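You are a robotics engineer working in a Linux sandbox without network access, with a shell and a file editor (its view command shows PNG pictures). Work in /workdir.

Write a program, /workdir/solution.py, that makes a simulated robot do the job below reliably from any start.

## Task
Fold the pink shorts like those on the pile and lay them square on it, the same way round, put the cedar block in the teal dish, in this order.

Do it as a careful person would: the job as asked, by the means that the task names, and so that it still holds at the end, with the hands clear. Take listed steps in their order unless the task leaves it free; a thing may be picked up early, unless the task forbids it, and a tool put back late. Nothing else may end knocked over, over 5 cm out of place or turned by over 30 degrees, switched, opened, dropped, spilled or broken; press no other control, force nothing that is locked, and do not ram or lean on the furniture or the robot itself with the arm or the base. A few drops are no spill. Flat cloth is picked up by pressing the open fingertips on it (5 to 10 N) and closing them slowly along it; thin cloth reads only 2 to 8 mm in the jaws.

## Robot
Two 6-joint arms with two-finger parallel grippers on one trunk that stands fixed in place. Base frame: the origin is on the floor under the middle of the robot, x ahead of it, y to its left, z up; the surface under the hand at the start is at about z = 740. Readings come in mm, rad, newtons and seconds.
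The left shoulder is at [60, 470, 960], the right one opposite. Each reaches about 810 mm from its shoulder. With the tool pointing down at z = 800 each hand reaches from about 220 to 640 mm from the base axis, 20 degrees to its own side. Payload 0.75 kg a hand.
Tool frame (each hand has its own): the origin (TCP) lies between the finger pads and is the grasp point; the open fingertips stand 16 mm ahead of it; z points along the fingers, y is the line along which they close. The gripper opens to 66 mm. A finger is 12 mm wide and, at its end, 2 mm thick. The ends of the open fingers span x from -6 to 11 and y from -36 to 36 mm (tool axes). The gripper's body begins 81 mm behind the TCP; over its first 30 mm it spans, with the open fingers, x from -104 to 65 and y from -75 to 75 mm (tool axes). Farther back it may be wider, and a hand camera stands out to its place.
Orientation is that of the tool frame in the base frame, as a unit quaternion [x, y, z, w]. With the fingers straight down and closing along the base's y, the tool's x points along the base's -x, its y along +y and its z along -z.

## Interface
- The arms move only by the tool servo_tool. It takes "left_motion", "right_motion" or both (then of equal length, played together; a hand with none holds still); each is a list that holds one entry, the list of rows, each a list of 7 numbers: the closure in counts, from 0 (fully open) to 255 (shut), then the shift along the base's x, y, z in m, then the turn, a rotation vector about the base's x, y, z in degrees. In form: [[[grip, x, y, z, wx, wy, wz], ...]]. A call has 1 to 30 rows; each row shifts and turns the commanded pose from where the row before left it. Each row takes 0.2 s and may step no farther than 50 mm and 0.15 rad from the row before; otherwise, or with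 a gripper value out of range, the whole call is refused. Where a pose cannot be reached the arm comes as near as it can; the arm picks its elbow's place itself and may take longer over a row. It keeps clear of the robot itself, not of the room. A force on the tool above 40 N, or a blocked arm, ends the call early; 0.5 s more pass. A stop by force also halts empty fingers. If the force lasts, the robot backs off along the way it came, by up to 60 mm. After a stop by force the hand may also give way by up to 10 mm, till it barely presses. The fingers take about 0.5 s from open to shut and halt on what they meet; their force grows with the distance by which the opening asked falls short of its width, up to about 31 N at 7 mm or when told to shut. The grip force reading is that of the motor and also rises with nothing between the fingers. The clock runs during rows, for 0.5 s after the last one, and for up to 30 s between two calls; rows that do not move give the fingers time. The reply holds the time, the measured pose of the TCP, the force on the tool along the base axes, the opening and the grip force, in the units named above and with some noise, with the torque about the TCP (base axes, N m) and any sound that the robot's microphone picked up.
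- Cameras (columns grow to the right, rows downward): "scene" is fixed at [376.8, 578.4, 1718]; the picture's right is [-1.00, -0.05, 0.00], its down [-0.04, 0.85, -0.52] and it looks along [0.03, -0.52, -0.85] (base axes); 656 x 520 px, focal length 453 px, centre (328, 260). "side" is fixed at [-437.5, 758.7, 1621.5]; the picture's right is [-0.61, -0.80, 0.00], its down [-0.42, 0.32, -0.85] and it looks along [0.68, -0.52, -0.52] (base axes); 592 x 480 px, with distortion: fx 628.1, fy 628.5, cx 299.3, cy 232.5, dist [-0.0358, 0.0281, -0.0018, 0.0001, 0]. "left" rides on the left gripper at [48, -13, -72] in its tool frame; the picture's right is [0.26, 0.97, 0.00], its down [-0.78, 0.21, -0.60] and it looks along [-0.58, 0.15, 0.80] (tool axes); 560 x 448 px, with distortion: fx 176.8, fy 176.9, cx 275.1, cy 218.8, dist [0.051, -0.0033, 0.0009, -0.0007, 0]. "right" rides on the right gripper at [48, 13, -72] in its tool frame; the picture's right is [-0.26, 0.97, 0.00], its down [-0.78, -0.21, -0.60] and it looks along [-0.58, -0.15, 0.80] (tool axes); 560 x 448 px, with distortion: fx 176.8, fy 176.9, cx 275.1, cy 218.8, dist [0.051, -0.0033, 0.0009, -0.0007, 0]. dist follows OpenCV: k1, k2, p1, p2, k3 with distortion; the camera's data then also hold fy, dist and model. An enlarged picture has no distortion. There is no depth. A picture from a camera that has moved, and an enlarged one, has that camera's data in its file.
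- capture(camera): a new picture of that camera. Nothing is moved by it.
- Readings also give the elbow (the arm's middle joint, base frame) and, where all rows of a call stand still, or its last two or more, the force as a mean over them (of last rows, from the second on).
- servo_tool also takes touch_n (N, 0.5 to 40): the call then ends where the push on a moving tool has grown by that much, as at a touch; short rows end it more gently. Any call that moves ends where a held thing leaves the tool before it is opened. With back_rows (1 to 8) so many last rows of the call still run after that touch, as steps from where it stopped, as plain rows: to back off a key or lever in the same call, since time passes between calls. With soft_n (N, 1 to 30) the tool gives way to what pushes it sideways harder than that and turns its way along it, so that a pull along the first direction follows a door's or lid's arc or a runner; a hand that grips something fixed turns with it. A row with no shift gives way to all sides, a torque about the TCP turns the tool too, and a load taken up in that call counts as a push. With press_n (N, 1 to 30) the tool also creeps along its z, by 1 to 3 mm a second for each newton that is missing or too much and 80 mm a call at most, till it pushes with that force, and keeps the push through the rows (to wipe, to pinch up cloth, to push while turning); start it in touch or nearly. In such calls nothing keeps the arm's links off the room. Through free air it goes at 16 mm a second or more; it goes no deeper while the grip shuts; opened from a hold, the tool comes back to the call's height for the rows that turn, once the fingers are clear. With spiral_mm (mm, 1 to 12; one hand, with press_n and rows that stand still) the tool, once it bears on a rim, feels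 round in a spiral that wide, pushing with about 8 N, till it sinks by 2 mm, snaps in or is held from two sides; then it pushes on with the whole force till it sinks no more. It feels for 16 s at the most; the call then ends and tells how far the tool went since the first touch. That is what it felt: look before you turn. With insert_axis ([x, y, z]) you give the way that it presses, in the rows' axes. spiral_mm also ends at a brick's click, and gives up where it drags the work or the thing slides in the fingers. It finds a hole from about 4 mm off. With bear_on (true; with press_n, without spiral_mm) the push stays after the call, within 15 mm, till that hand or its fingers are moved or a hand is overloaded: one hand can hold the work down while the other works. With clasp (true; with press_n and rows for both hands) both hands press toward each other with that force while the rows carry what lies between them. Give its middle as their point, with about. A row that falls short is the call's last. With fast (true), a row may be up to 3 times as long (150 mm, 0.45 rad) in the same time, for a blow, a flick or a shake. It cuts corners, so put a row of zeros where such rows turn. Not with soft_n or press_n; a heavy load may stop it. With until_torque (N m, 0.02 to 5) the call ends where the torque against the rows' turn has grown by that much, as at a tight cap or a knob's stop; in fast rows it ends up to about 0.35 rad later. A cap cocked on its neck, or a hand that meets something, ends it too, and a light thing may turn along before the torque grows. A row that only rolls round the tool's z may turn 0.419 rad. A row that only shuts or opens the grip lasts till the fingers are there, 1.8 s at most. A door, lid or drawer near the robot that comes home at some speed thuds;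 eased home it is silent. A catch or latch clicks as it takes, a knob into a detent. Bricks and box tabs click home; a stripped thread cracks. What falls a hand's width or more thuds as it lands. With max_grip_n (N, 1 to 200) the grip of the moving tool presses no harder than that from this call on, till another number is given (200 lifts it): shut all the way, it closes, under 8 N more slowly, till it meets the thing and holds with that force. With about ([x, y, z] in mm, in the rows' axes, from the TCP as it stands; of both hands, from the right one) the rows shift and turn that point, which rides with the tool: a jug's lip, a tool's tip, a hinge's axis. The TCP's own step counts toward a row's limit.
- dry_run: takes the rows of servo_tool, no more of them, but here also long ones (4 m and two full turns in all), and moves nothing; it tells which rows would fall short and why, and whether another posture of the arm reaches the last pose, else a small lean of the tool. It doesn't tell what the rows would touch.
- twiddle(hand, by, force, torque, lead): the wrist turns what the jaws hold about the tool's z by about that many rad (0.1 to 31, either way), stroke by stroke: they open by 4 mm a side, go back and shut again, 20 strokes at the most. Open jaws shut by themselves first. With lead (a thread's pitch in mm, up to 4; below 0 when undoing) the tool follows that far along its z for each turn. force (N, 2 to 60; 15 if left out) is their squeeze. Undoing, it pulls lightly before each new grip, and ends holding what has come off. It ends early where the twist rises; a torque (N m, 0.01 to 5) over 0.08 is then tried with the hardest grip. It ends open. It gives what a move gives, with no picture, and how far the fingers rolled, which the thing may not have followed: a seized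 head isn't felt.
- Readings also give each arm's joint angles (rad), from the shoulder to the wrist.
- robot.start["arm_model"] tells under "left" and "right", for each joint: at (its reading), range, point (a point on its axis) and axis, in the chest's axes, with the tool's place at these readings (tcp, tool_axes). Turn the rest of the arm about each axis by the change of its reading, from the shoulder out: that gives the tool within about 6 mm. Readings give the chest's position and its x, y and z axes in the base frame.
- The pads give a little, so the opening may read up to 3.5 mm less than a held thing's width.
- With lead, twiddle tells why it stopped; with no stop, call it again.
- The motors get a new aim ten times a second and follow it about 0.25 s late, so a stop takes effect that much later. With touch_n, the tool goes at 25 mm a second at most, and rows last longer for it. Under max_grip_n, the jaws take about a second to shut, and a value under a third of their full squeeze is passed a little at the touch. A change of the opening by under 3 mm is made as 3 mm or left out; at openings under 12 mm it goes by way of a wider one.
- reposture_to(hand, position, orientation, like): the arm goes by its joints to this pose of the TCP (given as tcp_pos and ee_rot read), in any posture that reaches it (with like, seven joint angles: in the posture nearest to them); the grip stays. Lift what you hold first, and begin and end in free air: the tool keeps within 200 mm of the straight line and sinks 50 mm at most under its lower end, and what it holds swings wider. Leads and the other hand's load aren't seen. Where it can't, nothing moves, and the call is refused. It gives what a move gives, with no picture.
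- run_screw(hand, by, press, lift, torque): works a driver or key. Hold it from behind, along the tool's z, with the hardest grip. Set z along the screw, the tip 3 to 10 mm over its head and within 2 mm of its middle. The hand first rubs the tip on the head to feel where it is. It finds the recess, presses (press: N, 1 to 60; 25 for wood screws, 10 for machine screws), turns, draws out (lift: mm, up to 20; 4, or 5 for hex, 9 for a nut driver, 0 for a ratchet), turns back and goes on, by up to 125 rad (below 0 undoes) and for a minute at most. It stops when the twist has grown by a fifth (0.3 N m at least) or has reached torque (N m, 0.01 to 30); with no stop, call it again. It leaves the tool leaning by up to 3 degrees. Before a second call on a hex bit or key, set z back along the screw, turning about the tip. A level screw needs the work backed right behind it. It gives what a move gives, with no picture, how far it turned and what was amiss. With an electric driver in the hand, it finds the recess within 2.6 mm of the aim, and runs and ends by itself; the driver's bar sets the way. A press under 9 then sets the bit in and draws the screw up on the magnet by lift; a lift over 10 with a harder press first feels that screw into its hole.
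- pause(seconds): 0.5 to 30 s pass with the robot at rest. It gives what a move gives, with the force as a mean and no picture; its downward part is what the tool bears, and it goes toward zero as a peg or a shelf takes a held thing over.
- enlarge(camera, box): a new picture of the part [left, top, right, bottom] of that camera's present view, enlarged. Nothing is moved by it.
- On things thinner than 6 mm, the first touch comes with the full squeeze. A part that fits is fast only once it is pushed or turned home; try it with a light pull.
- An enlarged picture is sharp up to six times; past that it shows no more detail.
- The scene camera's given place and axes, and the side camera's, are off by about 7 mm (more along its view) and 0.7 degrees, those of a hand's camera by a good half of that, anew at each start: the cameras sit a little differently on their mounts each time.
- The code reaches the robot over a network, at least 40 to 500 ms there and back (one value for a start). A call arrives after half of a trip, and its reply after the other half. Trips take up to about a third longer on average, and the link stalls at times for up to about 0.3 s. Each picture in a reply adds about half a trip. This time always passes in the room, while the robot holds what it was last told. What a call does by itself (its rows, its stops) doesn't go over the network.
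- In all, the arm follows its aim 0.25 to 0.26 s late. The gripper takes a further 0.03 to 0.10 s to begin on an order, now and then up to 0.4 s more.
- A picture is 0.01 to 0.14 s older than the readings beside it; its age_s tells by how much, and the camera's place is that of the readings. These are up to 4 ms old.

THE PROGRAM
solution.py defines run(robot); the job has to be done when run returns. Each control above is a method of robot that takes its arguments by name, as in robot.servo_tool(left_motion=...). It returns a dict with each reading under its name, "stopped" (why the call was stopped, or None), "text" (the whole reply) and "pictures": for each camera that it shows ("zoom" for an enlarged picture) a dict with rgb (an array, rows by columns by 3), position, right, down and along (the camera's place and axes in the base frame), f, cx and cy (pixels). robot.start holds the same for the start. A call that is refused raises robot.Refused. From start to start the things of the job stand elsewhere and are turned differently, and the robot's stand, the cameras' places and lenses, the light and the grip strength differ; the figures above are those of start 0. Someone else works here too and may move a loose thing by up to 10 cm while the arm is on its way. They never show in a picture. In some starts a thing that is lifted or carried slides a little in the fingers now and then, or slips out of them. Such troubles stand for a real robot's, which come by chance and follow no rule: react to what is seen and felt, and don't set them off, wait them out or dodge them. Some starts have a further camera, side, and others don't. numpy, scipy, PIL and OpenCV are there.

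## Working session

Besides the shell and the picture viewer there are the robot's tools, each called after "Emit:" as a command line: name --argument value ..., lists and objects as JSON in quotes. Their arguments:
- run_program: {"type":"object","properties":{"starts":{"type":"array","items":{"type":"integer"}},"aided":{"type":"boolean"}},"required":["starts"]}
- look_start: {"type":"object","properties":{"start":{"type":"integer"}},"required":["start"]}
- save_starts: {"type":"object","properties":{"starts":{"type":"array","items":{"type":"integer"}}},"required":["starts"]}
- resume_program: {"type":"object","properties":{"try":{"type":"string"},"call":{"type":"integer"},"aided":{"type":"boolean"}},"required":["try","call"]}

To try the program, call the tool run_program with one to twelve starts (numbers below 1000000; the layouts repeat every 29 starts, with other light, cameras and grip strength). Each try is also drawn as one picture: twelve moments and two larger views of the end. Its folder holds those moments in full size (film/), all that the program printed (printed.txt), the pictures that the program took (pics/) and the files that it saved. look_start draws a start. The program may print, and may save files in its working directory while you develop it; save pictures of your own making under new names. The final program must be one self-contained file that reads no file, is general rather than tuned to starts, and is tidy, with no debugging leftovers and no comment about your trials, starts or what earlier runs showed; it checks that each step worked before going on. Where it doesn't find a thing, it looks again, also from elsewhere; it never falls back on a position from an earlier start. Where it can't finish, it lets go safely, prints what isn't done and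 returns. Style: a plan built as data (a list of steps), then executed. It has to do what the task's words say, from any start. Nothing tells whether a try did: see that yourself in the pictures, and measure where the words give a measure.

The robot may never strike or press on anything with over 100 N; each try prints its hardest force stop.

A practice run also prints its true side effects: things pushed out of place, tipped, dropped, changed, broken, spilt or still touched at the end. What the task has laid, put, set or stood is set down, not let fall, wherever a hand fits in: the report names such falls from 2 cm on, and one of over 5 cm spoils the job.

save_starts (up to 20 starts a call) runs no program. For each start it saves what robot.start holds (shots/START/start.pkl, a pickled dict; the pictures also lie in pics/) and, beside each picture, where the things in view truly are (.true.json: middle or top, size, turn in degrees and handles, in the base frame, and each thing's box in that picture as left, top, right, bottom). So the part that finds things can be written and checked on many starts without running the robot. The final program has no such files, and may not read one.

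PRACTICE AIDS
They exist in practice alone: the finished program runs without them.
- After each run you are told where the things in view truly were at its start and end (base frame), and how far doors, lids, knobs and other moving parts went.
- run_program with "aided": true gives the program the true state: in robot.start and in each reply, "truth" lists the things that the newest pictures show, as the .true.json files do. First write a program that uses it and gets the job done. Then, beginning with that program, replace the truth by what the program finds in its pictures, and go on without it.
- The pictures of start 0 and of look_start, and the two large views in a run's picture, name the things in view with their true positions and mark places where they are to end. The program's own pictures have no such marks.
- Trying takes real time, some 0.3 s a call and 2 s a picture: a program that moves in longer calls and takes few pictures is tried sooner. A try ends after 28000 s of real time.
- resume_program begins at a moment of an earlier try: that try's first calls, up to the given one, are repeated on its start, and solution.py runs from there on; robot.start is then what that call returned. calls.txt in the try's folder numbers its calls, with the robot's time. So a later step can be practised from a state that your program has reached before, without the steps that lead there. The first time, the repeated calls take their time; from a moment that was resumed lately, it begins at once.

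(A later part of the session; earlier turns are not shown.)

View /workdir/dev/v.png

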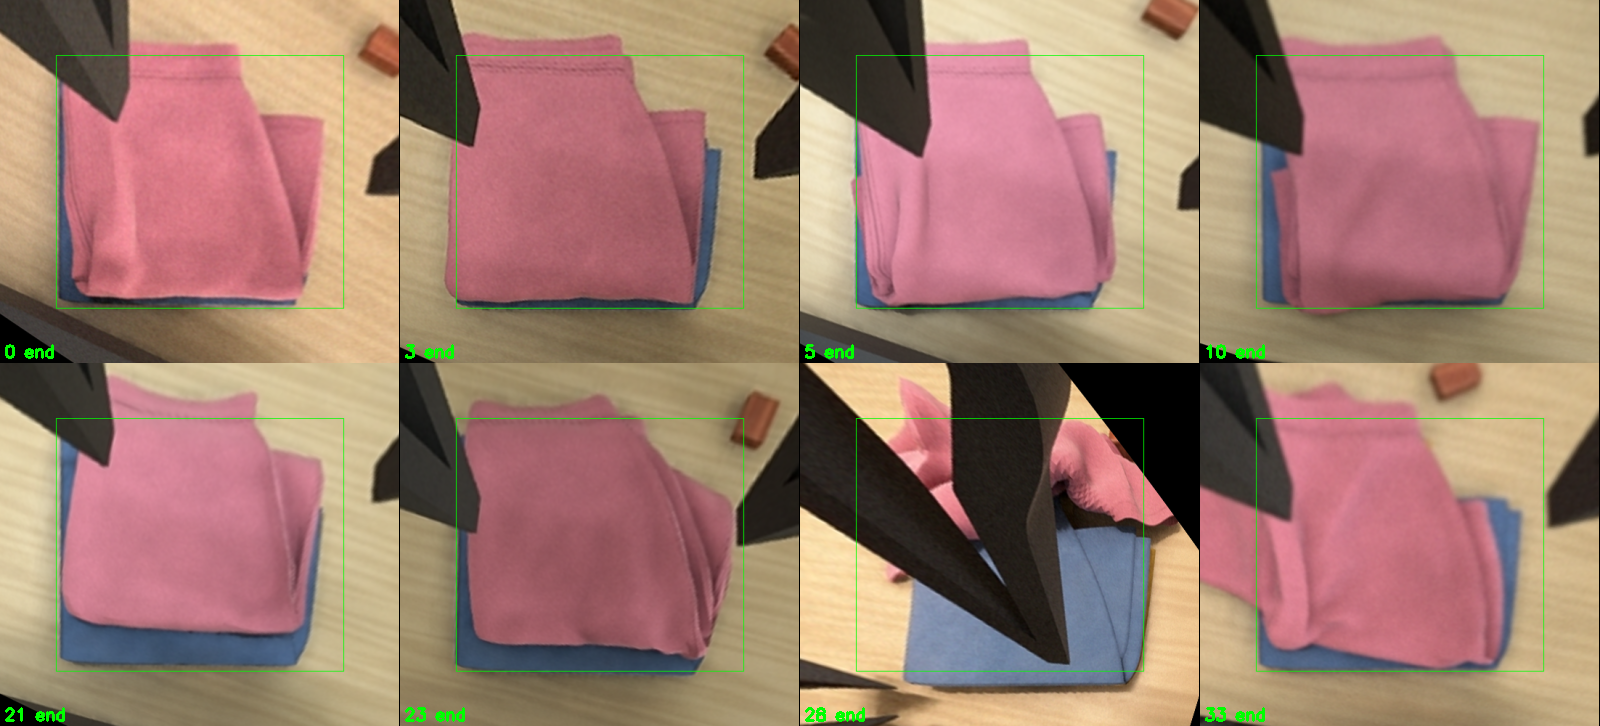

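```bash
cd /workdir && wc -l dev/p1.py dev/p2.py dev/p3.py && cat dev/p1.py dev/p2.py
```

```text
  114 dev/p1.py
  343 dev/p2.py
  415 dev/p3.py
  872 total
from dataclasses import dataclass

import cv2
import numpy as np
from scipy.ndimage import map_coordinates
from scipy.optimize import least_squares
from scipy.spatial.transform import Rotation as Rot

TABLE = 740.0
UP = np.array([0.0, 0.0, 1.0])


def turn(degrees, axis=UP):
    return Rot.from_rotvec(np.radians(degrees) * np.asarray(axis))


def heading(vector):
    return float(np.degrees(np.arctan2(vector[1], vector[0])))


def at_height(point, z):
    return np.array([point[0], point[1], z], float)


@dataclass
class Frame:
    """A place on the table with its own axes: u leads away from the robot, v to the left."""
    x: float
    y: float
    yaw: float

    @property
    def u(self):
        return turn(self.yaw).apply([1.0, 0.0, 0.0])

    @property
    def v(self):
        return turn(self.yaw).apply([0.0, 1.0, 0.0])

    def at(self, u, v, z=TABLE):
        return np.array([self.x, self.y, z]) + np.multiply.outer(u, self.u) + np.multiply.outer(v, self.v)

    def local(self, point):
        return (np.asarray(point)[..., :2] - [self.x, self.y]) @ np.array([self.u[:2], self.v[:2]]).T


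# ---------------------------------------------------------------- pictures

# Hues are (log red/green, log blue/green), taken against that of the bare table.
WOOD_HUE = np.array([0.13, -0.27])
HUES = {"table": (0.0, 0.0), "pink": (0.35, 0.35), "blue": (-0.32, 0.47), "teal": (-0.62, 0.26),
        "cedar": (0.37, 0.0), "yellow": (0.12, -0.6), "robot": (-0.12, 0.25)}
LABEL = {name: index for index, name in enumerate(HUES)}


class Picture:
    """A picture with every pixel sorted by hue, and the camera that took it.

    A camera's error is a rotation vector in degrees and a shift in mm, both in its own axes.
    """

    def __init__(self, camera, data, error):
        self.camera = camera
        self.place = np.array(data["position"], float)
        self.axes = np.array([data["right"], data["down"], data["along"]], float).T
        self.focus = np.array([data["f"], data.get("fy", data["f"])])
        self.centre = np.array([data["cx"], data["cy"]])
        self.lens = data.get("dist", [0.0] * 5)
        self.error = np.array(error, float)
        self.tones = np.log(cv2.GaussianBlur(data["rgb"].astype(np.float32), (0, 0), 0.8) + 8)
        self.labels = self.sort_pixels()

    def pixels(self, points, error=None):
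        error = self.error if error is None else error
        local = ((points - self.place) @ self.axes - error[3:]) @ Rot.from_rotvec(error[:3], degrees=True).as_matrix()
        x, y = np.moveaxis(local[..., :2] / np.maximum(local[..., 2:], 1.0), -1, 0)
        k1, k2, p1, p2, k3 = self.lens
        r2 = np.minimum(x * x + y * y, 5.0)
        gain = 1 + r2 * (k1 + r2 * (k2 + r2 * k3))
        bent = [x * gain + 2 * p1 * x * y + p2 * (r2 + 2 * x * x), y * gain + p1 * (r2 + 2 * y * y) + 2 * p2 * x * y]
        return np.stack(bent, -1) * self.focus + self.centre

    @staticmethod
    def sample(image, pixels, outside):
        return map_coordinates(image, [pixels[..., 1], pixels[..., 0]], order=0, cval=outside)

    def labels_at(self, pixels):
        return self.sample(self.labels, pixels, LABEL["robot"])

    def sort_pixels(self):
        red, green, blue = np.moveaxis(self.tones, -1, 0)
        hue = np.stack([red - green, blue - green], -1)
        x, y = np.mgrid[200:800:8, -560:560:8]
        top = self.pixels(np.stack([x, y, np.full_like(x, TABLE)], -1).reshape(-1, 3))
        seen = np.stack([self.sample(plane, top, np.nan) for plane in (hue[..., 0], hue[..., 1], green)], -1)
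        wood = np.append(WOOD_HUE, np.log(170.0))
        for _ in range(3):
            like = (np.linalg.norm(seen[:, :2] - wood[:2], axis=1) < 0.15) & (seen[:, 2] > wood[2] - 0.6)
            if like.sum() > 50:
                wood = np.median(seen[like], axis=0)
        apart = np.linalg.norm(hue[..., None, :] - wood[:2] - np.array(list(HUES.values())), axis=-1)
        labels = apart.argmin(-1).astype(np.uint8)
        dim = np.isin(labels, (LABEL["table"], LABEL["yellow"])) & (green < wood[2] - 0.62)
        labels[dim | (np.max([red, green, blue], axis=0) < wood[2] - 1.35)] = LABEL["robot"]
        return labels

    def true_place(self, point):
        """Where a point that rides with the camera truly is, given where the readings put it."""
        local = Rot.from_rotvec(self.error[:3], degrees=True).apply((point - self.place) @ self.axes)
        return self.place + self.axes @ (local + self.error[3:])


# ---------------------------------------------------------------- finding things

@dataclass
class Shape:
    """An outline in a thing's own frame: its corners (u, v, height) run clockwise, its sides reach down to foot.

    Each bend is a function that gives the shift of the points for one unit of a further parameter.
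    """
    colour: str
    corners: np.ndarray
    foot: float
    yaws: range
    bends: tuple = ()
    usual: tuple = ()

    def __post_init__(self):
        self.corners = np.array(self.corners, float)
        self.top = TABLE + self.corners[:, 2].max()
        points, normals = [], []
        for a, b in zip(self.corners, np.roll(self.corners, -1, axis=0)):
            count = max(1, int(np.linalg.norm(b - a) / 5))
            points += [a + (b - a) * (i + 0.5) / count for i in range(count)]
            normals += [np.cross(UP, b - a) / np.hypot(*(b - a)[:2])] * count
        self.points, self.normals = np.array(points), np.array(normals)

    def place(self, pose, points):
        """Own points (u, v, height) in the base frame; pose is x, y, yaw and the amounts of the bends."""
        points = np.array(points, float)
        u, v = own = points.T[:2]
        for amount, bend in zip(pose[3:], self.bends):
            du, dv = bend(*own)
            u, v = u + amount * du, v + amount * dv
        return Frame(*pose[:3]).at(u, v) + np.multiply.outer(points.T[2], UP)

    def edges(self, pose, eye):
        """The points and normals of the silhouette as seen from eye."""
        points, normals = self.place(pose, self.points), turn(pose[2]).apply(self.normals)
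        facing = np.clip(((eye - points) * normals).sum(1) / 20, 0, 1)
        points[:, 2] += facing * (TABLE + self.foot - points[:, 2])
        return points, normals


def evidence(pictures, points, colour):
    """For each point: 1 where all cameras that see it show this colour, -1 where none does, 0 where it is hidden."""
    labels = np.array([picture.labels_at(picture.pixels(points)) for picture in pictures])
    views = (labels != LABEL["robot"]).sum(0)
    return ((2 * (labels == LABEL[colour]).sum(0) - views) / np.maximum(views, 1)).astype(np.float32)


def pink_extent(pictures, frame, us, vs, z):
    """The last of the vs up to which the strip over us is pink."""
    points = frame.at(*np.meshgrid(us, vs), z)
    return vs[np.cumsum(evidence(pictures, points, "pink").mean(1)).argmax()]


def find_slit(picture, frame):
    """How far to the left of the frame's origin a thin line runs through the cloth along u, or None."""
    us, vs = np.arange(-40.0, 41.0, 2.0), np.arange(-42.0, 43.0)
    best = (0.02, None)
    for slant in np.arange(-0.12, 0.13, 0.03):
        u, v = np.meshgrid(us, vs)
        pixels = picture.pixels(frame.at(u, v + slant * u, TABLE + 4)).astype(np.float32)
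        tones = cv2.remap(picture.tones, pixels[..., 0], pixels[..., 1], cv2.INTER_LINEAR)
        left, middle, right = tones[16:], tones[8:-8], tones[:-16]
        apart = np.linalg.norm(middle - (left + right) / 2, axis=-1) - np.linalg.norm(left - right, axis=-1) / 2
        score = np.median(apart, axis=1)
        if score.max() > best[0]:
            best = (score.max(), vs[8 + score.argmax()])
    note("slit", best[0] * 100, best[1] if best[1] is not None else 999)
    return best[1]


def rough_pose(shape, pictures, near=None):
    """The best match of the filled outline with the table seen from above, and its share of a full match."""
    size = np.linalg.norm(shape.corners[:, :2], axis=1).max()
    cell = 5.0 if size > 100 else 2.5
    x, y = np.mgrid[50:900:cell, -850:700:cell]
    seen = evidence(pictures, np.stack([x, y, np.full_like(x, shape.top)], -1), shape.colour)
    allowed = np.hypot(x - near[0], y - near[1]) < near[2] if near else x > 0
    half = int(size / cell) + 6
    bent = list(shape.usual) or [0.0] * len(shape.bends)
    best = (-2.0, None)
    for yaw in shape.yaws:
        corners = shape.place([0, 0, yaw, *bent], shape.corners)[:, 1::-1] / cell + half
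        inside = cv2.fillPoly(np.zeros((2 * half + 1,) * 2, np.float32), [corners.round().astype(np.int32)], 1)
        kernel = 2 * inside - cv2.dilate(inside, np.ones((9, 9)))
        match = cv2.filter2D(seen, -1, kernel / np.abs(kernel).sum(), borderType=cv2.BORDER_CONSTANT)
        index = np.unravel_index(np.where(allowed, match, -1).argmax(), match.shape)
        if match[index] > best[0]:
            best = (match[index], [x[index], y[index], yaw, *bent])
    return np.array(best[1]), best[0]


def edge_hits(picture, shape, pose, window):
    """For each point of the outline, the nearest pixel on its normal, within window mm, where the colour ends."""
    points, normals = shape.edges(pose, picture.place)
    origin = picture.pixels(points)
    along = picture.pixels(points + np.cross(normals, UP)) - origin
    out = along[:, ::-1] * [1, -1]
    out /= np.linalg.norm(out, axis=1, keepdims=True) + 1e-9
    outward = ((picture.pixels(points + normals) - origin) * out).sum(1)
    out *= np.sign(outward)[:, None]
    steps = np.arange(-70, 70, 0.5)
    labels = picture.labels_at(origin[:, None] + steps[:, None] * out[:, None])
    own, hidden = labels == LABEL[shape.colour], labels == LABEL["robot"]
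    ends = own[:, :-12] & own[:, 4:-8] & ~own[:, 5:-7] & ~own[:, 12:] & ~hidden[:, 12:]
    offsets = steps[4:-8] + 0.25
    away = np.where(ends, np.abs(offsets), np.inf)
    found = away.min(1) < np.maximum(window * np.abs(outward), 2.0)
    return found, (origin + offsets[away.argmin(1)][:, None] * out)[found], out[found], np.abs(outward)[found]


def fit_outline(shape, pose, pictures, doubts, windows):
    """Fit the pose and each camera's error to the edges. Returns the pose and the share of the outline that was met."""
    size, expected = len(pose), [picture.error.copy() for picture in pictures]
    spread = np.concatenate([np.repeat(doubt, 3) for doubt in doubts])
    state = np.concatenate([pose, np.zeros(len(spread))])
    loose = np.array([200.0, 200.0, 45.0] + [20.0] * len(shape.bends))
    for window in windows:
        hits = [edge_hits(picture, shape, state[:size], window) for picture in pictures]

        def misses(guess):
            parts = [(guess[:size] - pose) / loose, guess[size:] / spread]
            for i, (picture, (found, pixels, out, scale)) in enumerate(zip(pictures, hits)):
                points = shape.edges(guess[:size], picture.place)[0][found]
                error = expected[i] + guess[size + 6 * i:size + 6 * i + 6]
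                miss = ((picture.pixels(points, error) - pixels) * out).sum(1) / np.hypot(1.0, scale * window / 5)
                parts.append(0.4 * np.sign(miss) * np.sqrt(np.log1p(miss * miss)))
            return np.concatenate(parts)

        state = least_squares(misses, state, x_scale=np.concatenate([np.ones(size), spread]), max_nfev=12).x
        for i, picture in enumerate(pictures):
            picture.error = expected[i] + state[size + 6 * i:size + 6 * i + 6]
    return state[:size], np.any([hit[0] for hit in hits], axis=0).mean()


def raised(corners, height):
    return np.column_stack([corners, np.broadcast_to(height, len(corners))])


def rectangle(length, width, height):
    return raised(np.array([(-1, -1), (-1, 1), (1, 1), (1, -1)]) * [length / 2, width / 2], height)


# The shorts' frame has its origin in the middle of the waistband; the legs lie toward -u.
LENGTH = 480.0
LEFT_HALF = np.array([(0, 36), (0, 317), (172, 301), (192, 286), (220, 285), (262, 277), (325, 258), (398, 224),
                      (441, 199), (480, 197)], float) - [LENGTH, 0]
RIGHT_HALF = LEFT_HALF[::-1] * [1, -1]
CROTCH = np.array([(160, -20), (176, -16), (187, -9), (192, 0), (187, 9), (176, 16), (160, 20)], float) - [LENGTH, 0]
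FLAT = raised(np.vstack([LEFT_HALF, RIGHT_HALF, CROTCH]), 5)

SHORTS = Shape("pink", FLAT, 3, range(-30, 31, 3))
JOINED = Shape("pink", raised(np.vstack([LEFT_HALF, RIGHT_HALF]), 5), 3, range(-30, 31, 3), usual=(42, 0, 0, 0), bends=(
    lambda u, v: (-np.abs(v) / LENGTH, np.sign(v) * u / LENGTH),       # the halves swing in about the waistband
    lambda u, v: (0 * u, np.sign(v) * np.minimum(u / 192 + 1.5, 0)),   # the legs shear inward
    lambda u, v: (0 * u, (u / LENGTH) ** 2),                           # the whole is bowed sideways
    lambda u, v: (v / 317, 0 * u)))                                    # one half lies ahead of the other
HALVED = Shape("pink", raised(np.vstack([RIGHT_HALF[:-1], [(-LENGTH, -30), (0, 0)]]), 11), 3, range(-30, 31, 3), bends=(
    lambda u, v: (0 * u, (v > -35) * (1 + u / LENGTH)),                # the fold's edge at the waistband
    lambda u, v: (0 * u, (v > -35) * -u / LENGTH)))                    # and at the hem
PILE_SIZE, PILE_TOP = np.array([278.0, 317.0]), TABLE + 32
PILE = Shape("blue", [(-135, -120, 28), (-135, 152, 32), (134, 152, 32), (134, -36, 32), (95, -39, 30), (63, -58, 26),
                      (63, -135, 20), (50, -138, 20), (50, -151, 18), (-67, -137, 20)], 17, range(-30, 31, 3))
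PACKET = Shape("pink", [(-139, -125, 48), (-139, 148, 52), (136, 148, 50), (136, -50, 44), (95, -52, 44), (50, -78, 42),
                        (45, -152, 40), (-60, -142, 42)], 33, range(-30, 31, 3))
BLOCK = Shape("cedar", rectangle(55, 36, 22), 0, range(-90, 90, 6))
DISH = Shape("teal", rectangle(108, 108, 22), 12, range(-45, 45, 6))


# ---------------------------------------------------------------- arms

LEFT, RIGHT = HANDS = ("left", "right")
SHOULDER = {LEFT: np.array([60.0, 470.0, 960.0]), RIGHT: np.array([60.0, -470.0, 960.0])}
UPPER_ARM, FOREARM, WRIST_TO_TIP, TCP_TO_TIP, OPEN = 305.8, 300.0, 215.7, 16.0, 66.0


def attitude(yaw=0.0, lean=0.0):
    """Fingers down and closing across the heading yaw, their tips leaning toward it."""
    return turn(yaw) * turn(-lean, [0.0, 1.0, 0.0]) * Rot.from_quat([0, 1, 0, 0])


def room(hand, tip, tools):
    """How far, in mm or their like, the arm stays from its limits for each tool attitude (as matrices)."""
    def dot(a, b):
        return (a * b).sum(-1)

    along = tools[..., 2]
    wrist = tip - WRIST_TO_TIP * along - SHOULDER[hand]
    span, swing = np.linalg.norm(wrist, axis=-1), np.arctan2(wrist[..., 1], wrist[..., 0])
    spread = np.clip((UPPER_ARM ** 2 + span ** 2 - FOREARM ** 2) / (2 * UPPER_ARM * span), -1, 1)
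    drop = np.arccos(wrist[..., 2] / span) - np.arccos(spread)
    elbow = UPPER_ARM * np.stack([np.sin(drop) * np.cos(swing), np.sin(drop) * np.sin(swing), np.cos(drop)], -1)
    forearm = (wrist - elbow) / np.linalg.norm(wrist - elbow, axis=-1, keepdims=True)
    side = np.stack([-np.sin(swing), np.cos(swing), 0 * swing], -1)
    bend = np.arccos(np.clip(dot(forearm, along), -1, 1))
    twist = np.arctan2(dot(along, side), dot(along, np.cross(side, forearm)))
    hinge = np.cross(forearm, along)
    roll = np.arctan2(dot(np.cross(hinge, tools[..., 1]), along), dot(hinge, tools[..., 1]))
    return np.min([585 - span, (1.4 - drop) * 300, (2.1 - bend) * 200, (bend - 0.15) * 200,
                   (1.9 - np.abs(twist)) * 100, (2.9 - np.abs(roll)) * 100], axis=0)


def within_reach(hand, tip, tool, cheap, dear, ratio=3.0, limits=(60, 45)):
    """The attitude tool, turned as little as it takes to reach tip: rather about the axis cheap than about dear."""
    a, b = np.mgrid[-limits[0]:limits[0] + 1:2.0, -limits[1]:limits[1] + 1:1.5].reshape(2, -1)
    tools = Rot.from_rotvec(np.outer(b, dear), degrees=True) * Rot.from_rotvec(np.outer(a, cheap), degrees=True) * tool
    return tools[np.argmin(np.hypot(a, ratio * b) + 10 * np.maximum(0, 8 - room(hand, tip, tools.as_matrix())))]


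class Arms:
    """Moves the fingertips. A waypoint maps hands to (tip, attitude) or (tip, attitude, opening)."""

    def __init__(self, robot):
        self.robot, self.reading = robot, robot.start
        self.skew = {hand: Rot.identity() for hand in HANDS}    # true attitude = read attitude * skew
        self.offset = {hand: np.zeros(3) for hand in HANDS}     # true tip = read tip + offset
        self.opening = {hand: OPEN for hand in HANDS}
        self.sent = {hand: self.read(hand) for hand in HANDS}

    def read(self, hand):
        tool = Rot.from_quat(self.reading[hand + "_ee_rot"])
        return self.reading[hand + "_tcp_pos"] + tool.apply(TCP_TO_TIP * UP), tool

    def tip(self, hand):
        return self.read(hand)[0] + self.offset[hand]

    def aim(self, hand):
        return self.sent[hand][0] + self.offset[hand], self.sent[hand][1] * self.skew[hand]

    def width(self, hand):
        return self.reading[hand + "_grip_width"]

    def shifted(self, hands, shift):
        return {hand: (self.aim(hand)[0] + shift, self.aim(hand)[1]) for hand in hands}

    def states(self, way, step):
        """The commanded tip, attitude and opening of each hand, row by row."""
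        now = {hand: (*self.sent[hand], self.opening[hand]) for hand in HANDS if any(hand in point for point in way)}
        for point in way:
            goal = dict(now)
            for hand, (tip, tool, *opening) in point.items():
                goal[hand] = (tip - self.offset[hand], tool * self.skew[hand].inv(), (*opening, now[hand][2])[0])
            turns = {hand: (goal[hand][1] * now[hand][1].inv()).as_rotvec() for hand in now}
            count = int(np.ceil(max(1, *(np.linalg.norm(goal[hand][0] - now[hand][0]) / step for hand in now),
                                    *(np.linalg.norm(turns[hand]) / 0.14 for hand in now))))
            for share in np.arange(1, count + 1) / count:
                yield {hand: (tip + share * (goal[hand][0] - tip), Rot.from_rotvec(share * turns[hand]) * tool,
                              opening + share * (goal[hand][2] - opening)) for hand, (tip, tool, opening) in now.items()}
            now = goal

    def move(self, *way, step=46.0, **options):
        """Go through the waypoints. Returns whether the hands got to the last one."""
        states = list(self.states(way, step))
        for first in range(0, len(states), 30):
            rows = {hand: [] for hand in states[0]}
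            for state in states[first:first + 30]:
                for hand, (tip, tool, opening) in state.items():
                    last_tip, last_tool = self.sent[hand]
                    shift = tip - last_tip - tool.apply(TCP_TO_TIP * UP) + last_tool.apply(TCP_TO_TIP * UP)
                    rows[hand].append([float(np.clip(255 * (1 - opening / OPEN), 0, 255)), *(shift / 1000).tolist(),
                                       *(tool * last_tool.inv()).as_rotvec(degrees=True).tolist()])
                    self.sent[hand], self.opening[hand] = (tip, tool), opening
            self.reading = self.robot.servo_tool(**{hand + "_motion": [rows[hand]] for hand in rows}, **options)
            if self.reading["stopped"] or "out of reach" in self.reading["text"]:
                self.sent.update({hand: self.read(hand) for hand in rows})
                return False
        return True

    def grip(self, hands, opening, **options):
        return self.move({hand: (*self.aim(hand), opening) for hand in hands}, **options)

    def settle(self, point):
        """Take out most of what the soft joints trail sideways behind this waypoint; returns it so corrected."""
        return {hand: (tip + 0.8 * (tip - self.tip(hand)) * [1, 1, 0], *rest) for hand, (tip, *rest) in point.items()}

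    def press(self, spots, depth=10.0):
        """Come down on the spots (waypoints for the fingertips) and bear on them."""
        def above(point, height):
            return {hand: (tip + (height + heel(tool)) * UP, tool, *rest) for hand, (tip, tool, *rest) in point.items()}

        def heel(tool):
            return max(tool.apply([-11.0, 0.0, 0.0])[2], tool.apply([6.0, 0.0, 0.0])[2])

        if not self.move(above(spots, 50), above(spots, 12)):
            return False
        spots = self.settle(spots)
        return self.move(above(spots, 3), above(spots, -depth / 2), above(spots, -depth))

    def shut(self, hands):
        return self.grip(hands, 0.0, max_grip_n=28)


class Eyes:
    """Finds things. The first survey learns each camera's error; each later one tells where the fingertips truly are."""

    def __init__(self, robot, arms):
        self.robot, self.arms = robot, arms
        self.fixed = [camera for camera in ("scene", "side") if camera in robot.start["pictures"]]
        self.errors, self.pictures = {}, []

    def look(self, hands):
        return [Picture(camera, self.robot.capture(camera=camera)["pictures"][camera], self.errors.get(camera, np.zeros(6)))
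                for camera in (*hands, *self.fixed)]

    def calibrate(self, shape):
        pictures = self.look(HANDS)
        doubts = [(3.0, 5.0) if picture.camera in HANDS else (0.5, 5.0) for picture in pictures]
        pose, share = fit_outline(shape, rough_pose(shape, pictures)[0], pictures, doubts, (45, 30, 18, 10, 7))
        if share < 0.7:
            return None
        for picture in pictures:
            self.errors[picture.camera] = picture.error
        self.correct_hands(pictures)
        return pose

    def correct_hands(self, pictures):
        for picture in pictures:
            if picture.camera in HANDS:
                tip, tool = self.arms.read(picture.camera)
                self.arms.offset[picture.camera] = (picture.true_place(tip) - tip) * [1, 1, 0]
                self.arms.skew[picture.camera] = Rot.from_rotvec(tool.inv().apply(picture.axes @ picture.error[:3]), degrees=True)

    def find(self, shape, pictures, near=None, least=0.5):
        """The pose of the shape in these pictures, or None."""
        pose, match = rough_pose(shape, pictures, near)
        doubts = [(0.8, 4.0) if picture.camera in HANDS else (0.1, 1.0) for picture in pictures]
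        windows = (40, 25, 14, 8) if shape.colour == "pink" else (20, 12, 7)
        pose, share = fit_outline(shape, pose, pictures, doubts, windows)
        note("find", shape, pose, match, share, pictures)
        return pose if match > 0.2 and share >= least else None

    def sight(self, shape, hands, near=None, least=0.5):
        """Find the shape, and learn from it where these hands truly are in their present posture."""
        self.pictures = self.look(hands)
        pose = self.find(shape, self.pictures, near, least)
        if pose is not None:
            self.correct_hands(self.pictures)
        return pose


def note(*args):
    pass
```

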